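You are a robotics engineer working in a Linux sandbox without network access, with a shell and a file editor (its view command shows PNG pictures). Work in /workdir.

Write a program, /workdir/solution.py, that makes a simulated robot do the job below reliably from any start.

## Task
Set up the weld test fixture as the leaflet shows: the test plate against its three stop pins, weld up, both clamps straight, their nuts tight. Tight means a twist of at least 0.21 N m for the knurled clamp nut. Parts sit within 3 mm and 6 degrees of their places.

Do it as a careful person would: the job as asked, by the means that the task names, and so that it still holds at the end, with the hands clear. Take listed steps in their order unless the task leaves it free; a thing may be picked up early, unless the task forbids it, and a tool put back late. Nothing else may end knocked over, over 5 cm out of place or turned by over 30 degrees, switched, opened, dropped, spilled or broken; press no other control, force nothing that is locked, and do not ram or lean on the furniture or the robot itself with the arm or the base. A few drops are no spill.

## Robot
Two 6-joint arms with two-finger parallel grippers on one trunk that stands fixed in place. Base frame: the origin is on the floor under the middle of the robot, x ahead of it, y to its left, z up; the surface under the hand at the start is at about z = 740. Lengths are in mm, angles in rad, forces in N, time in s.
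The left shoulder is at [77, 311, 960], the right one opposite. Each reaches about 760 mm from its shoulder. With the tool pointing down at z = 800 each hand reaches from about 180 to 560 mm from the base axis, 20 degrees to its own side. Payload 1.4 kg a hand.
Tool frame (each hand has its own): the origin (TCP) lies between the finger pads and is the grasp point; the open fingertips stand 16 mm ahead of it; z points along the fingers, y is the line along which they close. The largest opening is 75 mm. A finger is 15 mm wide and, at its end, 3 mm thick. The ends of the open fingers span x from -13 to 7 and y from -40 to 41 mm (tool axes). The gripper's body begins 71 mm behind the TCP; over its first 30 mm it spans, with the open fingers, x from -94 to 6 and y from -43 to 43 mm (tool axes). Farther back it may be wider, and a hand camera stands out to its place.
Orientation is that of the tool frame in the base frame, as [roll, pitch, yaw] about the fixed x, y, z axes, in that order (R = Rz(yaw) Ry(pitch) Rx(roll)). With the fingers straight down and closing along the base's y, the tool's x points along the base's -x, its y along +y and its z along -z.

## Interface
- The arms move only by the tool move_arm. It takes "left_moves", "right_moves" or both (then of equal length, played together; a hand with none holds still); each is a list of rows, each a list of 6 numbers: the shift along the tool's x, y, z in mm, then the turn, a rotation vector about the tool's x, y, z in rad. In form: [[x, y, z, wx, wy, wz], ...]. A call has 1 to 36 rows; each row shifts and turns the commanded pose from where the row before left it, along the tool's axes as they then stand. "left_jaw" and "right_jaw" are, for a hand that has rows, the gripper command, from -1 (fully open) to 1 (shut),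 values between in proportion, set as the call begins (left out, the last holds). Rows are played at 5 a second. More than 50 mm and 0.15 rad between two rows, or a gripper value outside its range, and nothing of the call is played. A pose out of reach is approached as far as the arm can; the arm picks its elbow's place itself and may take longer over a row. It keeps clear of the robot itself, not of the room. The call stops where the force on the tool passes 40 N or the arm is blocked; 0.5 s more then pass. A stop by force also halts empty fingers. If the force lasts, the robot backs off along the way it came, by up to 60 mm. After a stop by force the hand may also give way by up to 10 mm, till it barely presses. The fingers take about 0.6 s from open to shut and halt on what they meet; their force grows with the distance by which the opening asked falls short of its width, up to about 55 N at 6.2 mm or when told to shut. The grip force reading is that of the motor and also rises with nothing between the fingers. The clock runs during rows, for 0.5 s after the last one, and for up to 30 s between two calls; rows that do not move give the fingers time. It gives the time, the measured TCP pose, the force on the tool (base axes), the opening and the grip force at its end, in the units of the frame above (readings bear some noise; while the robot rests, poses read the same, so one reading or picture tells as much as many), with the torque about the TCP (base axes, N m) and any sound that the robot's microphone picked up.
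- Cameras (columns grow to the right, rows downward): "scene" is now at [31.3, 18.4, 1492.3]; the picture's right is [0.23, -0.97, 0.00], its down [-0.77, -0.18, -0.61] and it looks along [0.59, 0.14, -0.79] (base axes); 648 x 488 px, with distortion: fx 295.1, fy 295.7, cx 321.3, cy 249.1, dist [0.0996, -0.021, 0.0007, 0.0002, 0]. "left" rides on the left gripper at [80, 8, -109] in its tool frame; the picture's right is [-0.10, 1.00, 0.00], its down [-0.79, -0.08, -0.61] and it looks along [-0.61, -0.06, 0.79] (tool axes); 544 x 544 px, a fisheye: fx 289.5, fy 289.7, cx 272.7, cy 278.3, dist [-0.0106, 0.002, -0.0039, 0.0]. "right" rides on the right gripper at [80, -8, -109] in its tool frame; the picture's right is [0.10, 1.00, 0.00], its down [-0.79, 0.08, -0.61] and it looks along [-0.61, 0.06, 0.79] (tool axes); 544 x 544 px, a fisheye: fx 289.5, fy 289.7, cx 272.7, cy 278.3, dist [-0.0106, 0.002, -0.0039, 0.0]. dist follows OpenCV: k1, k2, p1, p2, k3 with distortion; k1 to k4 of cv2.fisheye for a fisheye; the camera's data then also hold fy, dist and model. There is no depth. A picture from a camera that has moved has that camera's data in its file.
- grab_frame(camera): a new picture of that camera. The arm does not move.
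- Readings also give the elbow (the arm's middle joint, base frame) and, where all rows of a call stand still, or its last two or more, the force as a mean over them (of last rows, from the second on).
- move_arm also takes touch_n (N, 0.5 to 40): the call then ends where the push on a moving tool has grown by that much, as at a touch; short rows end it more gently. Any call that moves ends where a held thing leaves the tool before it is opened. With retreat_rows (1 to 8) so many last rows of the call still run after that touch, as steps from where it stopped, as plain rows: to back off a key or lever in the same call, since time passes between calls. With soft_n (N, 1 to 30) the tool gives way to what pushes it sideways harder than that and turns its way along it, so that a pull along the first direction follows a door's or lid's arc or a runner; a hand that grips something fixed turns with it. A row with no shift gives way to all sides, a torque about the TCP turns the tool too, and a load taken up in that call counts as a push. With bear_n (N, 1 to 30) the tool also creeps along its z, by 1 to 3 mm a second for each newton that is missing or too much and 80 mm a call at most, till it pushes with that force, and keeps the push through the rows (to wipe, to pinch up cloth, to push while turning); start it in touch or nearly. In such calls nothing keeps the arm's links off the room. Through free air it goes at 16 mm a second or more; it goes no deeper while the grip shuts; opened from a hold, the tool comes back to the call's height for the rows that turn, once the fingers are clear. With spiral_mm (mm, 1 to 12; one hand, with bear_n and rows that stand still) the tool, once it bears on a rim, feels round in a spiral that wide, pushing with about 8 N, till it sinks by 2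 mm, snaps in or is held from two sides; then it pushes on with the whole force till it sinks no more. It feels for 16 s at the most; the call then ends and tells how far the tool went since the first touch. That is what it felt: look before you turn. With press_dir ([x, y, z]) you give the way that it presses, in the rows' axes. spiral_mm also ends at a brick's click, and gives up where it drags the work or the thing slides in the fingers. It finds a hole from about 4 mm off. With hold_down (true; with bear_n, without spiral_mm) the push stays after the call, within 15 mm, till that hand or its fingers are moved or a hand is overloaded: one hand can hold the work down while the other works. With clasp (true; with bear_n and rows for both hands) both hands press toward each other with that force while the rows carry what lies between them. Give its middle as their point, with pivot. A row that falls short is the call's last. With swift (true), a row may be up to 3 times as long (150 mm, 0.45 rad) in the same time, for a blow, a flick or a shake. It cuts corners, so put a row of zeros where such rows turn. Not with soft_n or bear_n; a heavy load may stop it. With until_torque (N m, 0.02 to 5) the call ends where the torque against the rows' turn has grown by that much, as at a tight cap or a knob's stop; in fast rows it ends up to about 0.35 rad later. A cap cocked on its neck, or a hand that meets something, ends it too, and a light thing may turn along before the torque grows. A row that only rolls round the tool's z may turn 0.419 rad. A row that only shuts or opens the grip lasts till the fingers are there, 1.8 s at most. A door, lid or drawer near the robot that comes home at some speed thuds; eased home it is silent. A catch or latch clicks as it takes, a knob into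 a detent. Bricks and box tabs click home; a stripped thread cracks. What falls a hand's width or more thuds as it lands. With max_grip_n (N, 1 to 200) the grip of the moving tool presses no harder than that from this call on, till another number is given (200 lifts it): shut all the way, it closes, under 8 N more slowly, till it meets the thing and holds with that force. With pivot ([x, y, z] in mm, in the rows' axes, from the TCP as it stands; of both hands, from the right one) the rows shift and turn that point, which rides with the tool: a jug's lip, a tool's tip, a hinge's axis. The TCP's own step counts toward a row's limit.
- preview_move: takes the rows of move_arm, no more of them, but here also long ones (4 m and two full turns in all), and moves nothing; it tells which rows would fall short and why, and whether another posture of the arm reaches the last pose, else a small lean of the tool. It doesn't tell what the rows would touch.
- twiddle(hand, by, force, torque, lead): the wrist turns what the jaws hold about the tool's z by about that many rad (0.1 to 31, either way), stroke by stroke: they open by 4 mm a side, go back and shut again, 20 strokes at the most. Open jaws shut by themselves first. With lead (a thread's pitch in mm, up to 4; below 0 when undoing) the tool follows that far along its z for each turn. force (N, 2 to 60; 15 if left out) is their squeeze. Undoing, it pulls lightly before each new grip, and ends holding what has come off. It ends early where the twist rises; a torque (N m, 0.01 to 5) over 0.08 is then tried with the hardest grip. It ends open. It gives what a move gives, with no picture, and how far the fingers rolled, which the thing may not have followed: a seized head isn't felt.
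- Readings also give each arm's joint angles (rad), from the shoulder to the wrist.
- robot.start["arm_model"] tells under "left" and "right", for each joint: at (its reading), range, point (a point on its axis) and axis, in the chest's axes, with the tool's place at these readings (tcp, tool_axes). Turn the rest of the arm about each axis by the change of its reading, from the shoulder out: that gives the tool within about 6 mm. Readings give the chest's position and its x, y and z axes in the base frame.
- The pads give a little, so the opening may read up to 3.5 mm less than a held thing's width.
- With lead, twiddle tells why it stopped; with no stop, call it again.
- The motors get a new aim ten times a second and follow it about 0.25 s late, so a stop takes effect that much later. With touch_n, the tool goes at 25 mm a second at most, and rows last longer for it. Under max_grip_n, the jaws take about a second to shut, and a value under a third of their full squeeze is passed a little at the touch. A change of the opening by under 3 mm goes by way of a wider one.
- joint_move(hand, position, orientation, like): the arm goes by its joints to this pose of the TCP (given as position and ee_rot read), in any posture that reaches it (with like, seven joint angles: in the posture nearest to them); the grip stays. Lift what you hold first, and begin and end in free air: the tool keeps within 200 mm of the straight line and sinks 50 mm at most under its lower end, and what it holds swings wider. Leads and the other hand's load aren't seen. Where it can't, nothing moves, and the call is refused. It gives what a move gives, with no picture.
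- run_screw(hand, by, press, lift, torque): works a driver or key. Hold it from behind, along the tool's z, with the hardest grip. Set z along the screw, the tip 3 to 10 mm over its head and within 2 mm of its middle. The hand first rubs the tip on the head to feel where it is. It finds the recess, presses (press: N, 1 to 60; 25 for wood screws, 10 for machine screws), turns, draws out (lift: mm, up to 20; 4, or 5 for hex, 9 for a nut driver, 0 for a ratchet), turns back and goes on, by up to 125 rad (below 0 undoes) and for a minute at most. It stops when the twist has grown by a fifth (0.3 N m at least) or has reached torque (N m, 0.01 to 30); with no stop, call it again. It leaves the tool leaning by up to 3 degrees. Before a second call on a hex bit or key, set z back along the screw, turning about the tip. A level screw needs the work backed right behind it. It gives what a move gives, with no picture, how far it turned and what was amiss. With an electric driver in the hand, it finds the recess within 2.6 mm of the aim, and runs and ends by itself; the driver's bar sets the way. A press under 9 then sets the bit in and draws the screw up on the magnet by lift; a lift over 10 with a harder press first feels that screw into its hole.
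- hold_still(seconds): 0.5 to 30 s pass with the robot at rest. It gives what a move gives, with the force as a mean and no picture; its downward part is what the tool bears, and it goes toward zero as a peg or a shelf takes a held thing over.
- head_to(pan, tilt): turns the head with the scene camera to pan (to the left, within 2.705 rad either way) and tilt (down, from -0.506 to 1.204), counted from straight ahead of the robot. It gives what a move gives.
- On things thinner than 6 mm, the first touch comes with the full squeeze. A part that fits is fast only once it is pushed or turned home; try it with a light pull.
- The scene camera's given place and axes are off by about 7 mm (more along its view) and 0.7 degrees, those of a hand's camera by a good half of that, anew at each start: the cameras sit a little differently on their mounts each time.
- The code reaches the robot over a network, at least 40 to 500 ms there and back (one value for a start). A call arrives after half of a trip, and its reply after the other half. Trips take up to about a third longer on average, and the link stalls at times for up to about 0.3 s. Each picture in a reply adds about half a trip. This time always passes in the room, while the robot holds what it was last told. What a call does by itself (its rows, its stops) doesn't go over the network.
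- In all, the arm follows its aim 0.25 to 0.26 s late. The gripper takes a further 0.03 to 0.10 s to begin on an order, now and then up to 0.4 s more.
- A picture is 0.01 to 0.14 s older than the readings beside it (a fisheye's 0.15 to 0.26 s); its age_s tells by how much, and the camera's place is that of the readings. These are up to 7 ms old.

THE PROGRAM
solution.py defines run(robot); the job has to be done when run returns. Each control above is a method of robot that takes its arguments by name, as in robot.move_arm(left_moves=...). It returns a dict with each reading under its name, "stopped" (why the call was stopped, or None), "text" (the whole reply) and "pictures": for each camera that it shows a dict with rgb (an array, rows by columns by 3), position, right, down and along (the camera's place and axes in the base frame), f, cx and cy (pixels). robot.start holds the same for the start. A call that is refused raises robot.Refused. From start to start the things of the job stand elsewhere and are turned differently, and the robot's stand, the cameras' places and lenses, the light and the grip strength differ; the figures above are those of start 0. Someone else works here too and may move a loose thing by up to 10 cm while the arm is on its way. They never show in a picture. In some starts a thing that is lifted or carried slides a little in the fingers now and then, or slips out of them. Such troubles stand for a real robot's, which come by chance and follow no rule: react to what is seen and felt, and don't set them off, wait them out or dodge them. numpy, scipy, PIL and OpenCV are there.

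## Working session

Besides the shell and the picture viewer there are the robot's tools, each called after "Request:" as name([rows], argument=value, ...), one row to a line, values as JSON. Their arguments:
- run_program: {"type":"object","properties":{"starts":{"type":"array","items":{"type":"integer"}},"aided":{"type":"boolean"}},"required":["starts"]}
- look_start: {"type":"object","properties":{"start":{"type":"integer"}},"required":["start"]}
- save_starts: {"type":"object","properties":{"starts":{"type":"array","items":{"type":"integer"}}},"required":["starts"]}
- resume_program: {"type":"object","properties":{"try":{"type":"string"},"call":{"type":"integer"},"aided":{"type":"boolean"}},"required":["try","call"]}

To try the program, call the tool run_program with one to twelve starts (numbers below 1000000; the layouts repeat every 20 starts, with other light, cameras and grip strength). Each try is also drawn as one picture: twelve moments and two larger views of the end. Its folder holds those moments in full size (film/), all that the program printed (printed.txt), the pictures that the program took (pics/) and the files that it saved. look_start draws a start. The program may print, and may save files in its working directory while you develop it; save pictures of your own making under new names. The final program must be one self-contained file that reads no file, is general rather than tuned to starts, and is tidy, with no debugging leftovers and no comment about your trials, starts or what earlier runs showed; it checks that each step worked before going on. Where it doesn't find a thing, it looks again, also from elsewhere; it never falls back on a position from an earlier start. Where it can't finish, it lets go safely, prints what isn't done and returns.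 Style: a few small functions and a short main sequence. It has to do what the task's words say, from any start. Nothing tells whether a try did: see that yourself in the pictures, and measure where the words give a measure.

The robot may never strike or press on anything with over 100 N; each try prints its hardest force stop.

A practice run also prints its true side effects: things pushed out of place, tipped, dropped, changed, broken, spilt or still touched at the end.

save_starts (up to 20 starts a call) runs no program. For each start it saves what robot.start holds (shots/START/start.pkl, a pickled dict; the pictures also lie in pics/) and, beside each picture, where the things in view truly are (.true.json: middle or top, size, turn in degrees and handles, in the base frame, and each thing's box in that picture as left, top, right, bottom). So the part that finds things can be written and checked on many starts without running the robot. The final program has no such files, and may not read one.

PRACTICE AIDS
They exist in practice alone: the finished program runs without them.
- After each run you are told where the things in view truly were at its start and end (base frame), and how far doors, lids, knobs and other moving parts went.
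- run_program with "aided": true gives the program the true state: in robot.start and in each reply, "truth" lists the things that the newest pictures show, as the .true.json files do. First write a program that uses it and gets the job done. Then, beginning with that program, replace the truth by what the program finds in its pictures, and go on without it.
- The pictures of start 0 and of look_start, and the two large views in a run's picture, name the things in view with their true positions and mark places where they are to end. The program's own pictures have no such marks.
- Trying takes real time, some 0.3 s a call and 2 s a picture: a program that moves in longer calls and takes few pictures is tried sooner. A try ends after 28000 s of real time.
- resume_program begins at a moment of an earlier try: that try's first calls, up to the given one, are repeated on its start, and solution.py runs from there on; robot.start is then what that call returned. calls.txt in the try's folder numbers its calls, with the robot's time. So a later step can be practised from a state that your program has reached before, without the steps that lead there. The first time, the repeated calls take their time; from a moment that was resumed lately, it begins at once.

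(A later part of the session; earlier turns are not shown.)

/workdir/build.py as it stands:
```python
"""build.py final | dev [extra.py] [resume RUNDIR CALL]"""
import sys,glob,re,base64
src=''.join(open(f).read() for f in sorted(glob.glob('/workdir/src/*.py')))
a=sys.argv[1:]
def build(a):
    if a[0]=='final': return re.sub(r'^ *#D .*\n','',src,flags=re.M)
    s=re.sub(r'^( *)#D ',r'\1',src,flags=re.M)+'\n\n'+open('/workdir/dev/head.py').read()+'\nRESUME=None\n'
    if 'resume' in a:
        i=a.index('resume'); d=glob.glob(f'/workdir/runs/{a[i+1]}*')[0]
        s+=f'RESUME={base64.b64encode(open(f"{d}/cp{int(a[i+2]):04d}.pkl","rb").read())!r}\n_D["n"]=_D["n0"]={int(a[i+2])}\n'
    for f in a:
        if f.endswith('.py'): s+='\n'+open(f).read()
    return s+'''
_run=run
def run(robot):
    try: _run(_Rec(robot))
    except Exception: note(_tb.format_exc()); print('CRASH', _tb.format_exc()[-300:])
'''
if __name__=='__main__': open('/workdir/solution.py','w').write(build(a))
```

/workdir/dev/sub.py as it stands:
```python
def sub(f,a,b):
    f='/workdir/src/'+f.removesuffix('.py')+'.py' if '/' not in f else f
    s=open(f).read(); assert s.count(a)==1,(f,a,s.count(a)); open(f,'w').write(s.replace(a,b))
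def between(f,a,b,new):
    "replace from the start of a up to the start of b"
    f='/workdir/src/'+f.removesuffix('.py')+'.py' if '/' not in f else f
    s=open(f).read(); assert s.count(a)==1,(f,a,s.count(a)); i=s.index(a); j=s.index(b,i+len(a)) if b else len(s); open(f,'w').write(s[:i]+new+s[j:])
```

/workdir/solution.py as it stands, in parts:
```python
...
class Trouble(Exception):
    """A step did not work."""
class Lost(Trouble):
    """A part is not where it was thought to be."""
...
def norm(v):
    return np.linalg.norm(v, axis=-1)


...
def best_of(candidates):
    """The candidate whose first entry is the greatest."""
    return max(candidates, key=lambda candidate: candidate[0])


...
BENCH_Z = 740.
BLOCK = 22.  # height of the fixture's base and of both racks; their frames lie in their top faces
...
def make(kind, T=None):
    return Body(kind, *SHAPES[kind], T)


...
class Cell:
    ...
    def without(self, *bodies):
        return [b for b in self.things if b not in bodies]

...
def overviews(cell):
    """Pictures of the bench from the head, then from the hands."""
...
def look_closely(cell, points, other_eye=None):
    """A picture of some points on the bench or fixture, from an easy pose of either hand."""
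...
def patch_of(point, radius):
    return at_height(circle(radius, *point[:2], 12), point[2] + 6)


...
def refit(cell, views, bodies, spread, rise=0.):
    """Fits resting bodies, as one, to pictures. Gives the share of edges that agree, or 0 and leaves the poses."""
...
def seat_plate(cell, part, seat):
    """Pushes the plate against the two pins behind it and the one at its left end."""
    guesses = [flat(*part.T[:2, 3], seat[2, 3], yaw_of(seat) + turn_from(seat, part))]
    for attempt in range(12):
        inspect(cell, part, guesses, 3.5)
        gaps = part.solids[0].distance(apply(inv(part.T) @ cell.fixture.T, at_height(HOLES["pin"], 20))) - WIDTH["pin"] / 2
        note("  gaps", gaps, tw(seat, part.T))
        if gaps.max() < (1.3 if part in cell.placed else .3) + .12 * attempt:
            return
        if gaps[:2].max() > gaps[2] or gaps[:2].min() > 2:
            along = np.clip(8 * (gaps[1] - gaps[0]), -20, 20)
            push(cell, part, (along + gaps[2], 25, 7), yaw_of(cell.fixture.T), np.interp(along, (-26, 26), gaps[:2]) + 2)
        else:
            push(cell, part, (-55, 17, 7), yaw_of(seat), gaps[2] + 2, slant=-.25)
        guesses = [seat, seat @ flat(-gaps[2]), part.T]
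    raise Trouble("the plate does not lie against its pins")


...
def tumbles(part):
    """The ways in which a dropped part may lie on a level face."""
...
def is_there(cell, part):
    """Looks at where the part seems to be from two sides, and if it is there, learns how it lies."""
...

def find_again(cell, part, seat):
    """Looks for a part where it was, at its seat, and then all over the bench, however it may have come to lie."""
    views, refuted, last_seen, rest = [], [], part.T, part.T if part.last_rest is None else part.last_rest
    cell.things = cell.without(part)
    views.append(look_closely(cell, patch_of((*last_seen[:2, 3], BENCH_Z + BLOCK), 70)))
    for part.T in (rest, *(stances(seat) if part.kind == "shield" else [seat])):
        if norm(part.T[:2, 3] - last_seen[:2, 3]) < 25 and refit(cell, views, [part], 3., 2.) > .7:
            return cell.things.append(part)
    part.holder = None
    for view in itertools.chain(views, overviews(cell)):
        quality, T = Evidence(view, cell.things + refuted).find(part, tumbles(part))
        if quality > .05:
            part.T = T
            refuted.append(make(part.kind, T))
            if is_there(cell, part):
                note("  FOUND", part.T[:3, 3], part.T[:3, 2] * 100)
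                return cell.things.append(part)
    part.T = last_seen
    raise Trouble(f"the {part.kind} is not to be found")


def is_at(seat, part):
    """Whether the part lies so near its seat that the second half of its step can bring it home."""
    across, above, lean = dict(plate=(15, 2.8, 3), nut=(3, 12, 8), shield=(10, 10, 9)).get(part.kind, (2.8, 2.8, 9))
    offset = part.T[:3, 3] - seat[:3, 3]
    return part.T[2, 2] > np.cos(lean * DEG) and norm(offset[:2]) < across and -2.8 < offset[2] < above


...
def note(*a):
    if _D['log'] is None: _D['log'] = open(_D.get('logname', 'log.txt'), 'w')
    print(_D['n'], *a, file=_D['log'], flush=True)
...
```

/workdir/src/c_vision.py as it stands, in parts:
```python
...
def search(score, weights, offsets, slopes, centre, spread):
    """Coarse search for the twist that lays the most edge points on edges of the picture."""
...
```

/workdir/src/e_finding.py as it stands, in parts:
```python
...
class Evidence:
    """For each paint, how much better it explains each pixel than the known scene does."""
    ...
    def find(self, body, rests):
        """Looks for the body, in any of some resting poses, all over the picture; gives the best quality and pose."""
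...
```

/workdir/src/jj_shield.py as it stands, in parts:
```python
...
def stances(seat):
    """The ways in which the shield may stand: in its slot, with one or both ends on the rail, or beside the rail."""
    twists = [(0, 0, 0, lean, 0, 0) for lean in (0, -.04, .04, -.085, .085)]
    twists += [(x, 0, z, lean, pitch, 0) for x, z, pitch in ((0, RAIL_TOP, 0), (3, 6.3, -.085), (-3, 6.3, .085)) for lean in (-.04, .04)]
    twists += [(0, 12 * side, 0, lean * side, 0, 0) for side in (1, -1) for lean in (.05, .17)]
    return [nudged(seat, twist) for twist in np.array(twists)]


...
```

```bash
cd /workdir && grep -n "TROUBLE" runs/039_start140/log.txt | cut -c1-200; grep -E "refit nut" runs/039_start140/log.txt | tail -12; echo; grep -h " gaps " runs/0{24,25,39}_start*/log.txt | python3 -c "
import sys,re,numpy as np
g=np.array([[float(x) for x in re.search(r'\[(.*?)\]',l).group(1).split()] for l in sys.stdin]); print(len(g),np.sort(g.min(1))[:15])"; grep -E " gaps " runs/0{24,25,39}_start*/log.txt | grep -E "gaps \[[^]]*-[1-9]" | cut -c1-150
```

```text
1421:1498 TROUBLE the washer does not go in ['do_step', 'set_round', 'mate']
1687:1811 TROUBLE a nut has dragged its clamp or the plate along ['do_step', 'tighten']
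1734:1871 TROUBLE the nut is not to be found ['do_step', 'recover', 'find_again']
1782:1931 TROUBLE the nut is not to be found ['do_step', 'recover', 'find_again']
1830:1991 TROUBLE the nut is not to be found ['do_step', 'recover', 'find_again']
2039:2194 TROUBLE a nut has dragged its clamp or the plate along ['do_step', 'tighten']
1783   refit nut 0.80/111 [-0.9  0.5 -0.1 -0.  -0.  -0. ] [613.6 123.  807.9]
1795   refit nut 0.77/49 [ 0.1  0.  -0.4 -0.  -0.   0. ] [614.6 122.5 807.5]
1804   refit nut 0.57/40 [ 0.1  0.2 -0.8 -0.  -0.  -0. ] [614.6 122.7 808.1]
1819   refit nut 0.69/46 [ 0.2 -1.1  1.4  0.   0.  -0. ] [614.7 121.4 809.4]
1879   refit nut 0.67/46 [-0.1 -0.2  1.2 -0.   0.  -0. ] [614.4 122.3 809.2]
1939   refit nut 0.69/47 [-0.2  0.3  1.3  0.   0.  -0. ] [614.3 122.8 809.3]
1999   refit nut 0.70/49 [-0.2  0.4  1.2 -0.   0.  -0. ] [614.3 122.8 809.2]
2147   refit nut 0.81/61 [-0.1 -0.4  0.2  0.  -0.  -0. ] [614.4 122.1 809.4]
2155   refit nut 0.81/61 [-0.3 -0.4 -0.1  0.  -0.  -0. ] [614.2 122.  808.1]
2168   refit nut 0.76/106 [-0.7  0.5 -0.2 -0.  -0.  -0. ] [613.8 122.9 807.8]
2179   refit nut 0.70/44 [ 0.1  0.  -0.4 -0.  -0.   0. ] [614.6 122.5 807.4]
2187   refit nut 0.68/50 [ 0.1  0.1 -0.7 -0.  -0.   0. ] [614.7 122.5 808.2]

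279 [-5.9 -3.3 -3.1 -3.  -2.9 -2.8 -2.8 -2.7 -2.7 -2.6 -2.6 -2.6 -2.6 -2.5
 -2.5]
runs/024_start100/log.txt:908   gaps [-0.3 -1.2  0.3] [ 1.1 -0.4 -0.   0.   0.  -0.9]
runs/024_start100/log.txt:1013   gaps [-0.3 -1.4  0.1] [ 1.1 -0.3  0.  -0.   0.  -1.2]
runs/024_start101/log.txt:938   gaps [-0.3 -1.2  0.1] [ 1.1 -0.2 -0.   0.  -0.  -1. ]
runs/024_start101/log.txt:1031   gaps [-0.7 -1.5  0.1] [ 1.4 -0.1 -0.  -0.   0.  -0.9]
runs/024_start102/log.txt:375   gaps [ 4.  -0.3 -1.1] [-1.7 -0.2  0.   0.   0.  -4.7]
runs/024_start102/log.txt:405   gaps [ 0.1 -1.2 -0.1] [ 0.8 -0.1 -0.   0.   0.  -1.4]
runs/024_start102/log.txt:621   gaps [-0.5 -1.4 -0.1] [ 1.3  0.1 -0.  -0.   0.  -1. ]
runs/024_start102/log.txt:730   gaps [-0.4 -1.3 -0.8] [ 1.1  0.8 -0.   0.   0.  -0.9]
runs/024_start104/log.txt:425   gaps [-0.  -1.3  0.3] [ 0.9 -0.5 -0.   0.   0.  -1.4]
runs/024_start104/log.txt:619   gaps [-0.7 -1.6  0.5] [ 1.4 -0.6 -0.  -0.   0.  -1. ]
runs/024_start104/log.txt:722   gaps [-1.  -1.8 -0.2] [ 1.7  0.2 -0.  -0.  -0.  -0.9]
runs/024_start105/log.txt:489   gaps [ 1.1 -1.   1.6] [ 0.2 -2.1 -0.   0.  -0.  -2.3]
runs/024_start105/log.txt:506   gaps [ 1.9 -1.   0.4] [-0.3 -1.2  0.   0.   0.  -3.2]
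runs/024_start105/log.txt:523   gaps [ 0.6 -1.3  0.7] [ 0.6 -1.2  0.  -0.  -0.  -2.1]
runs/024_start105/log.txt:981   gaps [ 1.1 -1.7  0.3] [ 0.5 -1.2  0.  -0.   0.  -3.2]
runs/024_start105/log.txt:1080   gaps [ 0.9 -1.7  0.1] [ 0.6 -0.9 -0.  -0.   0.  -2.9]
runs/024_start106/log.txt:391   gaps [ 4.4 -0.5 -1.8] [-1.8  0.2  0.   0.  -0.  -5.4]
runs/024_start106/log.txt:406   gaps [ 0.4 -1.3 -0.3] [ 0.7 -0.1 -0.   0.   0.  -1.9]
runs/024_start106/log.txt:597   gaps [-0.3 -1.8 -0.5] [ 1.3  0.1 -0.  -0.  -0.  -1.7]
runs/024_start106/log.txt:701   gaps [-0.3 -2.1 -0.8] [ 1.5  0.4 -0.  -0.  -0.  -2. ]
runs/024_start107/log.txt:433   gaps [ 0.3 -2.5  5.6] [ 0.9 -6.5 -0.   0.   0.  -3. ]
runs/024_start107/log.txt:469   gaps [ 0.4 -1.1  2.4] [ 0.5 -2.8 -0.   0.   0.  -1.7]
runs/024_start107/log.txt:483   gaps [-0.5 -1.   2.5] [ 1.  -2.4 -0.  -0.   0.  -0.6]
runs/024_start107/log.txt:497   gaps [-0.2 -1.1  1.4] [ 0.9 -1.5 -0.  -0.   0.  -1. ]
runs/024_start107/log.txt:511   gaps [-0.6 -1.1  1.5] [ 1.1 -1.4 -0.  -0.   0.  -0.6]
runs/024_start107/log.txt:525   gaps [-0.3 -1.1  0.9] [ 1.  -1.  -0.   0.   0.  -0.9]
runs/024_start107/log.txt:764   gaps [-0.  -1.5  0.4] [ 1.  -0.7 -0.   0.   0.  -1.7]
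runs/024_start107/log.txt:864   gaps [-0.4 -1.3  0.6] [ 1.1 -0.7  0.  -0.   0.  -0.9]
runs/024_start108/log.txt:371   gaps [ 0.8 -2.2  7.1] [ 0.5 -8.   0.  -0.  -0.  -3.4]
runs/024_start108/log.txt:389   gaps [ 2.9 -1.7  0.4] [-0.6 -2.  -0.  -0.   0.  -5. ]
runs/024_start108/log.txt:406   gaps [-0.5 -2.1  2.4] [ 1.5 -2.7 -0.   0.  -0.  -1.8]
runs/024_start108/log.txt:425   gaps [ 0.6 -1.2  0.2] [ 0.5 -0.6  0.   0.   0.  -2. ]
runs/024_start108/log.txt:598   gaps [ 0.7 -1.7  0.1] [ 0.8 -0.8 -0.   0.   0.  -2.7]
runs/024_start108/log.txt:706   gaps [ 0.1 -1.7  0.7] [ 1.  -1.1  0.   0.   0.  -1.9]
runs/024_start109/log.txt:386   gaps [ 2.4 -2.8  0.7] [ 0.1 -2.7 -0.  -0.   0.  -5.7]
runs/024_start109/log.txt:418   gaps [ 0.6 -2.7  0.9] [ 1.1 -2.   0.  -0.   0.  -3.6]
runs/024_start109/log.txt:431   gaps [ 0.7 -2.8  0.1] [ 1.2 -1.3 -0.   0.   0.  -3.9]
runs/024_start109/log.txt:691   gaps [ 1.6 -1.2  0.6] [ 0.  -1.4  0.  -0.   0.  -3.1]
runs/024_start109/log.txt:845   gaps [ 0.3 -1.   0.6] [ 0.7 -0.8 -0.  -0.   0.  -1.4]
runs/024_start110/log.txt:374   gaps [ 1.3 -1.8  4.6] [ 0.3 -5.5  0.  -0.   0.  -3.4]
runs/024_start110/log.txt:394   gaps [ 3.7 -1.  -1. ] [-1.2 -0.5  0.   0.   0.  -5.2]
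runs/024_start110/log.txt:411   gaps [-1.2 -1.9  0.9] [ 1.8 -0.9  0.  -0.  -0.  -0.8]
runs/024_start110/log.txt:430   gaps [ 0.1 -1.8 -0. ] [ 1.1 -0.5 -0.   0.   0.  -2.1]
runs/024_start110/log.txt:638   gaps [-0.5 -1.7  0. ] [ 1.4 -0.2 -0.  -0.   0.  -1.4]
runs/024_start110/log.txt:744   gaps [-0.8 -1.8  0.8] [ 1.6 -0.9 -0.   0.   0.  -1.1]
runs/024_start111/log.txt:398   gaps [ 1.1 -1.3 -0.9] [ 0.4  0.2 -0.  -0.   0.  -2.7]
runs/024_start111/log.txt:414   gaps [ 0.7 -1.6 -0.9] [ 0.7  0.2 -0.  -0.   0.  -2.6]
runs/024_start111/log.txt:431   gaps [-0.  -1.6 -0.5] [ 1.1  0.1 -0.  -0.   0.  -1.8]
runs/024_start111/log.txt:623   gaps [-0.4 -1.6 -0.5] [ 1.3  0.3 -0.  -0.   0.  -1.2]
runs/024_start111/log.txt:732   gaps [-0.2 -1.6 -0.8] [ 1.2  0.5  0.  -0.   0.  -1.6]
runs/025_start112/log.txt:425   gaps [ 1.1 -1.1  0.3] [ 0.3 -0.9  0.  -0.  -0.  -2.4]
runs/025_start112/log.txt:442   gaps [ 0.4 -1.3  0.5] [ 0.7 -0.8  0.  -0.  -0.  -1.9]
runs/025_start112/log.txt:635   gaps [-0.1 -1.6  0.9] [ 1.1 -1.2 -0.   0.   0.  -1.6]
runs/025_start112/log.txt:743   gaps [-0.2 -2.2 -0.3] [ 1.4 -0.2 -0.  -0.  -0.  -2.2]
runs/025_start113/log.txt:362   gaps [ 0.4 -2.   7.5] [ 0.7 -8.1 -0.   0.   0.  -2.6]
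runs/025_start113/log.txt:381   gaps [ 2.  -1.7  0.5] [-0.  -1.7  0.   0.   0.  -4. ]
runs/025_start113/log.txt:398   gaps [-0.7 -2.   1.9] [ 1.6 -2.1 -0.   0.   0.  -1.4]
runs/025_start113/log.txt:430   gaps [-1.2 -3.1  0.3] [ 2.4 -0.8 -0.   0.   0.  -2.1]
runs/025_start113/log.txt:662   gaps [ 0.4 -1.3  0.8] [ 0.7 -1.1  0.  -0.   0.  -1.9]
runs/025_start113/log.txt:771   gaps [ 0.  -1.3  0.4] [ 0.9 -0.6  0.  -0.   0.  -1.4]
runs/025_start114/log.txt:364   gaps [ 1.8 -1.4  4.7] [-0.2 -5.7 -0.  -0.   0.  -3.5]
runs/025_start114/log.txt:379   gaps [ 2.8 -1.8  1.6] [-0.6 -3.2 -0.   0.   0.  -5.1]
runs/025_start114/log.txt:409   gaps [ 1.  -1.1  2.8] [ 0.2 -3.3  0.  -0.   0.  -2.4]
runs/025_start114/log.txt:423   gaps [ 1.5 -1.4  0.2] [ 0.2 -1.1  0.   0.   0.  -3.2]
runs/025_start114/log.txt:438   gaps [ 0.7 -1.3  0.8] [ 0.5 -1.3 -0.   0.   0.  -2.2]
runs/025_start114/log.txt:639   gaps [ 0.7 -1.4  0.9] [ 0.6 -1.4 -0.  -0.   0.  -2.4]
runs/025_start114/log.txt:746   gaps [ 0.1 -2.2  0.3] [ 1.3 -0.9 -0.  -0.   0.  -2.5]
runs/025_start115/log.txt:740   gaps [-0.5 -1.1 -0.1] [ 1.1  0.1 -0.  -0.   0.  -0.7]
runs/025_start116/log.txt:447   gaps [ 3.  -1.3 -1.7] [-0.7  0.3  0.   0.   0.  -4.7]
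runs/025_start116/log.txt:463   gaps [ 0.  -1.1  0.1] [ 0.8 -0.2  0.   0.   0.  -1.3]
runs/025_start117/log.txt:1153   gaps [-0.   0.1 -1.1] [ 0.2  1.5 -0.  -0.  -0.   0.1]
runs/025_start118/log.txt:390   gaps [-0.2 -1.7  1.1] [ 1.2 -1.4  0.   0.   0.  -1.7]
runs/025_start118/log.txt:406   gaps [-0.2 -1.4  0.6] [ 1.1 -0.8  0.  -0.  -0.  -1.3]
runs/025_start118/log.txt:613   gaps [-0.5 -1.7  0.9] [ 1.4 -1.1 -0.   0.   0.  -1.3]
runs/025_start118/log.txt:733   gaps [-0.6 -2.   0.7] [ 1.6 -0.9  0.  -0.   0.  -1.5]
runs/025_start121/log.txt:504   gaps [ 1.1 -1.  -0.3] [ 0.2 -0.2 -0.   0.   0.  -2.3]
runs/025_start121/log.txt:522   gaps [ 0.3 -1.  -0.3] [ 0.7  0.1 -0.  -0.   0.  -1.4]
runs/025_start121/log.txt:726   gaps [ 0.4 -1.3 -0.4] [ 0.7  0.  -0.   0.   0.  -2. ]
runs/025_start121/log.txt:841   gaps [ 0.2 -1.8 -0.8] [ 1.1  0.2 -0.  -0.   0.  -2.2]
runs/025_start123/log.txt:767   gaps [-0.8 -1.1  0.7] [ 1.3 -0.5 -0.  -0.   0.  -0.3]
runs/025_start124/log.txt:391   gaps [ 4.1 -1.2  0.3] [-1.5 -2.1  0.   0.  -0.  -5.8]
runs/025_start124/log.txt:444   gaps [ 1.1 -1.4 -0.2] [ 0.4 -0.5 -0.  -0.   0.  -2.8]
runs/025_start124/log.txt:461   gaps [ 0.3 -1.5  0.2] [ 0.9 -0.6 -0.  -0.   0.  -2. ]
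runs/025_start124/log.txt:678   gaps [-0.3 -1.7  0.7] [ 1.3 -0.9 -0.  -0.   0.  -1.5]
runs/025_start124/log.txt:782   gaps [-0.2 -1.8  0.1] [ 1.3 -0.5 -0.  -0.   0.  -1.7]
runs/039_start136/log.txt:417   gaps [-0.1 -1.5  1.2] [ 1.  -1.4 -0.  -0.   0.  -1.6]
runs/039_start136/log.txt:679   gaps [ 0.6 -1.1  0. ] [ 0.5 -0.4 -0.  -0.   0.  -1.8]
runs/039_start139/log.txt:395   gaps [ 4.7 -1.1 -0.8] [-1.9 -1.2 -0.   0.   0.  -6.4]
runs/039_start139/log.txt:413   gaps [ 0.  -1.2  1.5] [ 0.8 -1.7  0.  -0.  -0.  -1.4]
runs/039_start139/log.txt:431   gaps [ 1.  -1.  -0.3] [ 0.2 -0.2 -0.   0.   0.  -2.2]
runs/039_start139/log.txt:448   gaps [ 0.  -1.2 -0.1] [ 0.9 -0.1 -0.   0.   0.  -1.3]
runs/039_start139/log.txt:673   gaps [ 0.  -1.5 -0.5] [ 1.   0.1  0.   0.  -0.  -1.7]
runs/039_start139/log.txt:779   gaps [-0.3 -1.7 -0.3] [ 1.3  0.   0.  -0.   0.  -1.5]
runs/039_start140/log.txt:669   gaps [ 2.4 -1.7 10.5] [ -1.  -11.8   0.   -0.    0.   -4.5]
runs/039_start140/log.txt:683   gaps [ 3.4 -2.3  4.3] [-1.1 -6.4 -0.   0.   0.  -6.3]
runs/039_start140/log.txt:697   gaps [ 3.2 -2.5  3.6] [-0.8 -5.7  0.  -0.   0.  -6.3]
runs/039_start140/log.txt:707   gaps [ 2.9 -2.9  3.9] [-0.6 -6.1 -0.   0.   0.  -6.4]
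runs/039_start140/log.txt:721   gaps [ 3.7 -1.9  3.2] [-1.3 -5.2  0.  -0.   0.  -6.2]
runs/039_start140/log.txt:1712   gaps [ 0.9 -1.5 -5.9] [ 0.7  5.2  0.  -0.  -0.  -2.6]
runs/039_start140/log.txt:2001   gaps [-0.1 -1.9  7.3] [ 1.1 -7.7 -0.   0.  -0.  -2. ]
runs/039_start140/log.txt:2044   gaps [-0.8 -2.7  4.4] [ 1.9 -4.9 -0.  -0.   0.  -2.1]
runs/039_start140/log.txt:2055   gaps [-0.6 -2.6  4.6] [ 1.7 -5.2  0.  -0.   0.  -2.2]
runs/039_start140/log.txt:2069   gaps [-0.3 -2.1  4.4] [ 1.4 -4.9 -0.   0.   0.  -2. ]
runs/039_start140/log.txt:2080   gaps [-0.7 -2.6  4.6] [ 1.8 -5.1 -0.  -0.   0.  -2.1]
runs/039_start140/log.txt:2091   gaps [-0.8 -2.5  4.5] [ 1.8 -4.9 -0.  -0.   0.  -2. ]
runs/039_start140/log.txt:2102   gaps [-0.5 -2.4  4.5] [ 1.6 -5.  -0.   0.   0.  -2.1]
runs/039_start140/log.txt:2112   gaps [-0.3 -2.5  4.3] [ 1.5 -4.9 -0.  -0.   0.  -2.4]
runs/039_start140/log.txt:2124   gaps [-0.6 -2.6  4.6] [ 1.7 -5.1  0.  -0.   0.  -2.3]
runs/039_start140/log.txt:2136   gaps [-0.8 -2.4 -0.1] [ 1.8 -0.2 -0.  -0.   0.  -1.8]
runs/039_start141/log.txt:582   gaps [ 1.  -1.1  2.8] [ 0.1 -3.3  0.   0.  -0.  -2.3]
runs/039_start141/log.txt:617   gaps [-1.2 -1.4  1.9] [ 1.6 -1.7  0.  -0.  -0.  -0.3]
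runs/039_start141/log.txt:821   gaps [-0.7 -1.6  0.3] [ 1.4 -0.4 -0.   0.  -0.  -1. ]
runs/039_start141/log.txt:929   gaps [-0.5 -1.6 -0. ] [ 1.3 -0.1 -0.  -0.   0.  -1.2]
runs/039_start143/log.txt:360   gaps [ 3.6 -1.3 -1. ] [-1.1 -0.7  0.   0.   0.  -5.4]
runs/039_start143/log.txt:378   gaps [-1.3 -1.2  1.8] [ 1.5 -1.5  0.  -0.   0.   0.2]
runs/039_start143/log.txt:395   gaps [ 0.3 -1.1 -0.6] [ 0.7  0.3  0.  -0.   0.  -1.6]
runs/039_start143/log.txt:587   gaps [-0.6 -1.8 -0.2] [ 1.5  0.   0.  -0.  -0.  -1.3]
runs/039_start143/log.txt:694   gaps [-0.5 -2.  -0.6] [ 1.6  0.3 -0.  -0.  -0.  -1.6]
runs/039_start144/log.txt:667   gaps [-0.1 -1.5  0.6] [ 1.1 -0.8 -0.  -0.   0.  -1.5]
runs/039_start144/log.txt:769   gaps [-0.6 -1.7  0.2] [ 1.4 -0.3 -0.  -0.   0.  -1.2]
runs/039_start145/log.txt:376   gaps [ 1.2 -1.9  3.1] [ 0.4 -4.  -0.   0.   0.  -3.4]
runs/039_start145/log.txt:410   gaps [-1.1 -3.   1.3] [ 2.3 -1.8 -0.   0.   0.  -2.1]
runs/039_start145/log.txt:453   gaps [-1.6 -3.3  0.6] [ 2.7 -1.  -0.   0.   0.  -1.9]
runs/039_start145/log.txt:687   gaps [-0.9 -2.6  0.9] [ 2.  -1.3  0.   0.   0.  -1.8]
runs/039_start145/log.txt:790   gaps [-0.3 -2.1  0.6] [ 1.4 -1.   0.  -0.  -0.  -2. ]
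runs/039_start147/log.txt:389   gaps [ 2.2 -1.1 -0.2] [-0.4 -0.9  0.   0.   0.  -3.7]
runs/039_start147/log.txt:404   gaps [ 0.2 -1.2  0.7] [ 0.8 -1.   0.  -0.  -0.  -1.6]
runs/039_start147/log.txt:419   gaps [ 0.3 -1.1 -0.1] [ 0.7 -0.2  0.   0.  -0.  -1.6]
runs/039_start147/log.txt:606   gaps [-0.1 -1.7  0. ] [ 1.2 -0.4 -0.  -0.   0.  -1.8]
runs/039_start147/log.txt:713   gaps [ 0.2 -1.6 -0.6] [ 1.   0.1  0.  -0.   0.  -1.9]
runs/039_start150/log.txt:430   gaps [-0.3 -1.3  0.3] [ 1.1 -0.5 -0.   0.   0.  -1.2]
runs/039_start150/log.txt:646   gaps [-0.7 -1.6  0.7] [ 1.4 -0.8 -0.   0.   0.  -0.9]
runs/039_start150/log.txt:757   gaps [-0.7 -1.7  0.3] [ 1.5 -0.4  0.  -0.  -0.  -1.1]
runs/039_start152/log.txt:793   gaps [-0.4 -1.5 -1. ] [ 1.3  0.8 -0.  -0.   0.  -1.2]
runs/039_start153/log.txt:366   gaps [ 0.5 -1.1  4.5] [ 0.5 -4.8  0.  -0.   0.  -1.7]
runs/039_start153/log.txt:402   gaps [-0.1 -1.8  0.6] [ 1.2 -1.  -0.  -0.   0.  -1.9]
runs/039_start154/log.txt:381   gaps [ 0.1 -1.5  1.1] [ 1.  -1.4  0.  -0.  -0.  -1.8]
runs/039_start154/log.txt:647   gaps [ 0.2 -1.4  0.4] [ 0.9 -0.7 -0.  -0.   0.  -1.7]
runs/039_start154/log.txt:755   gaps [ 0.2 -1.5 -0.2] [ 0.9 -0.2  0.  -0.   0.  -1.9]
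```

```bash
cd /workdir && export OMP_NUM_THREADS=1 OPENBLAS_NUM_THREADS=1 && cat > tmp/e2.py <<'EOF'
import sys; sys.path.insert(0,'/workdir/dev')
from sub import *
between('k_main','def find_again(','def is_at(','''def search_bench(cell, part, first_view):
    """Whether the part turns up anywhere, however it may have come to lie."""
    refuted = []
    for view in itertools.chain([first_view], overviews(cell)):
        quality, T = Evidence(view, cell.things + refuted).find(part, tumbles(part))
        if quality > .05:
            part.T, part.holder = T, None
            refuted.append(make(part.kind, T))
            if is_there(cell, part):
                #D note("  FOUND", part.T[:3, 3], part.T[:3, 2] * 100)
                return True
    return False


def find_again(cell, part, seat):
    """Looks for a part where it was and at its seat; a poor match there counts only if the part is nowhere else."""
    last_seen, holder, rest = part.T, part.holder, part.T if part.last_rest is None else part.last_rest
    cell.things = cell.without(part)
    view, matches = look_closely(cell, patch_of((*last_seen[:2, 3], BENCH_Z + BLOCK), 70)), [(0., last_seen)]
    for part.T in (rest, *(stances(seat) if part.kind == "shield" else [seat])):
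        if norm(part.T[:2, 3] - last_seen[:2, 3]) < 25 and matches[-1][0] <= .7:
            matches.append((refit(cell, [view], [part], 3., 2.), part.T))
    share, likeliest = best_of(matches)
    if share > .7 or not search_bench(cell, part, view):
        part.T, part.holder = likeliest, holder
        if share < .55:
            raise Trouble(f"the {part.kind} is not to be found")
    cell.things.append(part)


''')
sub('j_steps','''        if gaps.max() < (1.3 if''','''        if gaps.min() < -4.5:  # more than the pins' play allows
            raise Lost(part)
        if gaps.max() < (1.3 if''')
EOF
python3 tmp/e2.py && grep -n "find_again\|\.holder" src/jj_shield.py src/ii_dislodging.py src/e_finding.py; python3 build.py dev && python3 -m pyflakes solution.py 2>/dev/null | head; cat src/jj_shield.py
```

```text
src/jj_shield.py:46:    if not shield.holder or norm(shield.middle - part.middle) > 200:
src/jj_shield.py:61:    shield.T, shield.holder = raised(pair[-1].T, -14), pair[-1]
src/ii_dislodging.py:63:    if square < 8 or part.holder:
# ---------------------------------------------------------------- the shield and its stand

SHIELD_GRIP, SHIELD_ENDS = np.array([-58., 0., 58.]), np.array([(-75., 0, 0), (75., 0, 0)])
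SHIELD_HOLDS = pinching(SHIELD_GRIP, 0, np.arange(45, 79, 3) * DEG)


def grip_shield(cell, part, onward=0.):
    """Shuts the wide-open jaws on one end of the shield, which turns it as far as reach demands; gives its stand."""
    arm, (flip, turn) = cell.right, grid((0, np.pi), np.arange(-45, 46, 2) * DEG)
    pivots = np.minimum(31 / np.tan(np.abs(turn)) - 75, 20)
    starts = np.array([flat(yaw=f) @ turned(np.eye(4), UP * t, np.array([x, 0, 0])) for f, t, x in zip(flip, turn, pivots)])
    cost = effort(cell, arm, plumb(part.T) @ starts[:, None] @ SHIELD_HOLDS, 75, cell.without(part))
    cost += (turn[:, None] / .22) ** 2 + onward
    start, hold = np.unravel_index(cost.argmin(), cost.shape)
    #D note("  shield plan %.1f turn %.0f" % (cost.min(), turn[start] / DEG), ht(plumb(part.T) @ starts[start] @ SHIELD_HOLDS[hold]))
    if cost.min() > 2 * HARD or not upright(part):
        raise Trouble("the shield cannot be gripped as it lies")
    stand = next((b for b in cell.things if b.kind == "stand" and norm(b.T[:2, 3] - part.T[:2, 3]) < 45), None)
    grip(cell, arm, part, starts[start] @ SHIELD_HOLDS[hold], 75, (WIDTH["shield"], 10))
    arm.grip = inv(SHIELD_HOLDS[hold])
    arm.estimate()
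    if stand:
        cell.displaced.setdefault(stand, stand.T)
        stand.T = flat(*part.T[:2, 3], stand.T[2, 3], yaw_of(part.T))
    return stand


def drag_stand(cell, stand, liking):
    """Slides the stand by the gripped shield, by the best-liked shift that room and reach allow."""
    arm, things = cell.right, cell.without(stand, cell.right.held)
    rim = at_height(apply(stand.T, stand.solids[0].points)[:, :2], BENCH_Z + 4)

    def merit(shift):
        room = gap(np.vstack(np.linspace(rim, rim + shift, 7)[1:]), things)
        return liking(shift) + 5 * min(room, 8) - min(effort(cell, arm, shifted(arm.T, shift), 10, things), 99)

    shift = max(grid(range(-120, 121, 10), range(-120, 121, 15), [0]).T, key=merit)
    arm.reach(shifted(arm.T, shift))
    #D note("  DRAG", shift, arm.held.T[:2, 3] - stand.T[:2, 3], arm.force)
    stand.T = flat(*arm.held.T[:2, 3], stand.T[2, 3], yaw_of(arm.held.T))


def make_room(cell, part):
    """Slides the shield aside with its stand if it bars the hand's way to the part, or its view; tells whether it did."""
    shield = next(b for b in cell.things if b.kind == "shield")
    if not shield.holder or norm(shield.middle - part.middle) > 200:
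        return False
    pair, points = together(cell, shield), patch_of(part.middle - 6 * UP, part.solids[0].radius)
    _, arm, tool, opening = best_of(rough_holds(cell, part, cell.without(part, *pair)))

    def freedom(shift):
        shifts, eye = shift + at_height(circle(8, sides=4), 0), (raised(tool, 20) @ arm.mount)[:3, 3]
        hidden = np.mean([cast(eye - s, unit(points - eye), pair)[0] < norm(points - eye) for s in shifts])
        return min(cell.clearance(arm, shifted(tool, -shifts), opening, pair, floor=0).min(), 5) - 30 * hidden

    #D note("  freedom %.1f" % freedom(np.zeros(3)))
    if freedom(np.zeros(3)) > -14:
        return False
    drag_stand(cell, grip_shield(cell, shield), lambda shift: freedom(shift) - norm(shift) / 20)
    let_go(cell.right, 20)
    shield.T, shield.holder = raised(pair[-1].T, -14), pair[-1]
    return True


def take_shield(cell, part, onward):
    """Lifts the shield out, leaving the stand where the push that turns it back will bring it home."""
    stand = grip_shield(cell, part, onward)
    if stand:
        home = cell.displaced[stand]
        way = home[:3, 3] - stand.T[:3, 3] - (35 * abs(turn_from(home, stand)), 0, 0)
        drag_stand(cell, stand, lambda shift: -max(norm(shift - way), 12) / 3 - norm(shift) / 20)
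    lift(cell.right, 30)


def straddling(cell, part, seat):
    """The right hand's pose, and its opening, in which the fingers loosely hold the seated shield plumb."""
    turn, tilt = grid(np.arange(0, 46, 2) * DEG, np.arange(56, 80, 3) * DEG)
    tools = pinching(apply(seat, SHIELD_GRIP + 5 * UP - np.outer(np.tan(turn), (0, 6.5, 0))), yaw_of(seat) - turn, tilt)
    cost = effort(cell, cell.right, tools, 16, cell.without(part)) + 8 * turn
    #D note("  straddle", cost.min(), ht(tools[cost.argmin()]))
    return tools[cost.argmin()], 4.5 + 16 * np.tan(turn[cost.argmin()])


def lodge(cell, arm, goal):
    """Feels the leaning shield's lower edge into the slot's mouth, right corner first; tells whether the slot holds it."""
    part, axes, corners = arm.held, cell.fixture.T[:3, :3], apply(goal, SHIELD_ENDS)
    landing, aim, pull, skew = np.array([3.5, 7.]), np.array([2., 7., 5.]), 5., 0.

    def go(step, pitch=4., yaw=-.7, press=2.):
        lag = reached() - aim
        press += .3 * max(lag[0], 0) + max(reached()[2], 0)
        aim[:] += (*step, np.clip(lag[2] - press, max(-2, -9 - aim[2]), 0))
        T = shifted(turned(goal, axes @ (pitch, 0, yaw + skew) * DEG, corners[0]), axes @ aim)
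        arm.move(T @ inv(arm.grip), step=2, turn=.01, free=False)
        #D note("  lodge", aim, pitch, yaw, "->", reached(), tw(goal, part.T)[3:], arm.force)

    def reached():
        return (apply(part.T, SHIELD_ENDS[0]) - corners[0]) @ axes

    def seen():
        """How far the sheet is behind the slot at its right and its left end, and how far to the left of its place."""
        measure(cell, arm, 1.)
        slot = apply(inv(part.T), corners)
        #D note("     seen", slot[:, 1], "%.1f" % -slot[:, 0].mean(), "depth", slot[:, 2])
        return *slot[:, 1], -slot[:, 0].mean()

    go((0, 0), press=-np.inf)
    seen()
    for _ in range(5):  # down onto the rail behind the slot
        go(.6 * (landing - reached()[:2]))
    right, left, along = seen()
    while right > 1.6 and aim[0] > -20:  # back until the corner is in the slot
        go((-2.5, 0))
        right, left, along = seen()
    for _ in range(4):  # along to the slot's end, and rocking the other corner down
        if abs(right) > 2.2 or along < -2.5:
            break
        go((-3 - aim[0], 0), press=3.5)
        go((0, 0), press=3.5)
        go((0, -pull - aim[1]))
        for pitch, yaw in ((3, 0), (2, -.7), (1.5, 1), (.5, -.7), (0, 1), (0, 0)):
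            go((0, .4), pitch, yaw)
        right, left, along = seen()
        if abs(right) < 1.8 and abs(left) < 2.5 and -2.5 < along < .6:
            return True
        pull, skew = pull + max(along + 1, 0), skew + .4 * left
    return False


def stances(seat):
    """The ways in which the shield may stand: in its slot, with one or both ends on the rail, or beside the rail."""
    twists = [(0, 0, 0, lean, 0, 0) for lean in (0, -.04, .04, -.085, .085)]
    twists += [(x, 0, z, lean, pitch, 0) for x, z, pitch in ((0, RAIL_TOP, 0), (3, 6.3, -.085), (-3, 6.3, .085)) for lean in (-.04, .04)]
    twists += [(0, 12 * side, 0, lean * side, 0, 0) for side in (1, -1) for lean in (.05, .17)]
    return [nudged(seat, twist) for twist in np.array(twists)]


def yellow_cover(view, scene, poses):
    """For each pose of the shield, by how much yellow outweighs the other colours within its outline."""
    shields = [make("shield", T) for T in poses]
    corners = view.project(np.vstack([apply(shield.T, shield.solids[0].corners) for shield in shields])).astype(int)
    pixels = grid(*map(range, corners.min(0), corners.max(0) + 1, (1, 3))).T.astype(int)
    pixels = pixels[view.shows(pixels)]
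    rays, (red, green, blue) = view.rays(pixels), view.rgb[pixels[:, 1], pixels[:, 0]].T
    yellow, depth = np.clip(6 * (np.minimum(red, green) - blue) / (red + 15) - 1.8, -1, 1), cast(view.eye, rays, scene + view.hands)[0]
    return np.array([yellow @ (cast(view.eye, rays, [shield])[0] < depth) for shield in shields])


def sighted(cell, part, seat):
    """Looks how the shield stands at the rail: where its lower corners are, and which of them are in the slot."""
    views = [cell.look(arm) for arm in cell.arms]
    inspect(cell, part, stances(seat), 2., 2., views)
    ends = apply(inv(seat) @ part.T, SHIELD_ENDS)
    inside = np.all(np.abs(ends[:, 1:]) < 6, 1)
    #D note("  ends", ends.ravel(), tw(seat, part.T))
    if inside.all():  # the slot leaves it little else than to lean
        poses = [turned(seat, seat[:3, 0] * lean, apply(seat, 6 * UP)) for lean in np.arange(-7, 7.1, .2) * DEG]
        part.T = poses[np.argmax(sum(yellow_cover(view, cell.without(part), poses) for view in views))]
        #D note("  leans %.1f" % (twist_between(seat, part.T)[3] / DEG))
    return ends, inside


def tip_up(cell, arm, seat):
    """Tips the lodged shield upright between the loosened fingers; if it does not sink into the slot, grips it again."""
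    part, lodged, foot, arm.held = arm.held, arm.T, arm.held.T[:3, 3], None
    tool, opening = straddling(cell, part, seat)
    arm.move(lodged, step=2, free=False)
    arm.set_jaws(opening + 2)
    arm.move(tool, step=2, turn=.02, free=False)
    #D note("  uprighted", tw(tool, arm.T), arm.force)
    with contextlib.suppress(Lost):
        if sighted(cell, part, seat)[1].any():
            return True
        lodged = shifted(lodged, part.T[:3, 3] - foot)
    arm.move(lodged, step=2, turn=.02, free=False)
    arm.held = part
    arm.set_jaws(0)
    return False


def set_shield(cell, part, seat):
    """Lodges the shield in the slot, leaning as far as reach demands, and lets it sink in."""
    arm, leans = cell.right, np.arange(4, 36, 2) * DEG
    goals = np.array([raised(seat, RAIL_TOP) @ pose(rot((-lean, 0, 0))) for lean in leans])
    if not arm.held:
        take_shield(cell, part, np.min(effort(cell, arm, goals @ SHIELD_HOLDS[:, None], 16, cell.without(part)) + leans * 12, 1))
    goal = goals[np.argmin(effort(cell, arm, goals @ inv(arm.grip), 16, cell.without(part)) + leans * 12)]
    #D note("  lean", tw(seat, goal))
    hover(cell, arm, goal, 12)
    if not (lodge(cell, arm, goal) and tip_up(cell, arm, seat)):
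        lift(arm, goal[2, 3] + 25 - part.T[2, 3])
        raise Trouble("the shield has missed its slot")


def come_over(cell, part, astride, opening):
    """Brings the right hand over the shield's end, from where it looks along the sheet."""
    cell.travel(cell.right, raised(astride, 32), opening + 20)
    watch(cell, cell.right, part)
    cell.look(cell.right)


def seat_shield(cell, part, seat):
    """Pushes the shield along while an end rides on the rail, and stands it plumb with the fingers astride it."""
    arm, (astride, opening), balance = cell.right, straddling(cell, part, seat), 1.1 * DEG
    tool = astride if norm(arm.T[:3, 3] - astride[:3, 3]) < 15 else None
    if tool is None:
        come_over(cell, part, astride, opening)
    for attempt in range(30):
        ends, inside = sighted(cell, part, seat)
        riding, lean = inside @ (1, -1), twist_between(seat, part.T)[3]
        if not inside.any():
            break
        if tool is not None:
            tool = shifted(tool, seat[:3, 1] * np.clip(50 * (lean - balance), -2.5, 2.5))
            if riding or abs(lean - balance) < (.7 + .02 * attempt) * DEG or abs(seat[:3, 1] @ (tool - astride)[:3, 3]) > 10:
                let_go(arm, 18)
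                tool = None
            else:
                arm.move(tool, step=1, free=False)
        elif riding:
            push(cell, part, (76 * riding, -5, 30), yaw_of(cell.fixture.T) - riding * np.pi / 2, abs(ends[:, 0].mean()) + 4,
                 riding * np.array([70, 80, 90]))
            come_over(cell, part, astride, opening)
        elif abs(lean) < 2.7 * DEG:
            return
        else:
            balance = np.clip(balance - np.sign(lean) * .5 * DEG, -1.5 * DEG, 2 * DEG)
            come_over(cell, part, astride, opening)
            tool = arm.reach(astride)
            arm.set_jaws(opening + 2)
    raise Trouble("the shield does not stand plumb in its slot")


def turn_back(cell, stand, home):
    """Pushes the shield's stand round again if the grip on the shield has turned it much."""
    guesses = [stand.T, home]
    for _ in range(4):
        inspect(cell, stand, guesses, 8., views=[look_closely(cell, patch_of(stand.T[:3, 3], 80))])
        turn, side = turn_from(home, stand), -np.sign(stand.T[0, 1])
        #D note("  STAND", tw(home, stand.T))
        if abs(turn) < 18 * DEG:
            return
        end = side * np.sign(turn)
        push(cell, stand, (72 * end, 22 * side, -6), yaw_of(stand.T) - side * np.pi / 2 - turn / 3, 115 * (abs(turn) - .15))
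        guesses = [turned(stand.T, -UP * turn * share, apply(stand.T, (-40 * end, 0, 0))) for share in (.25, .5, .75, 1)]
    raise Trouble("the shield's stand is still turned")
```

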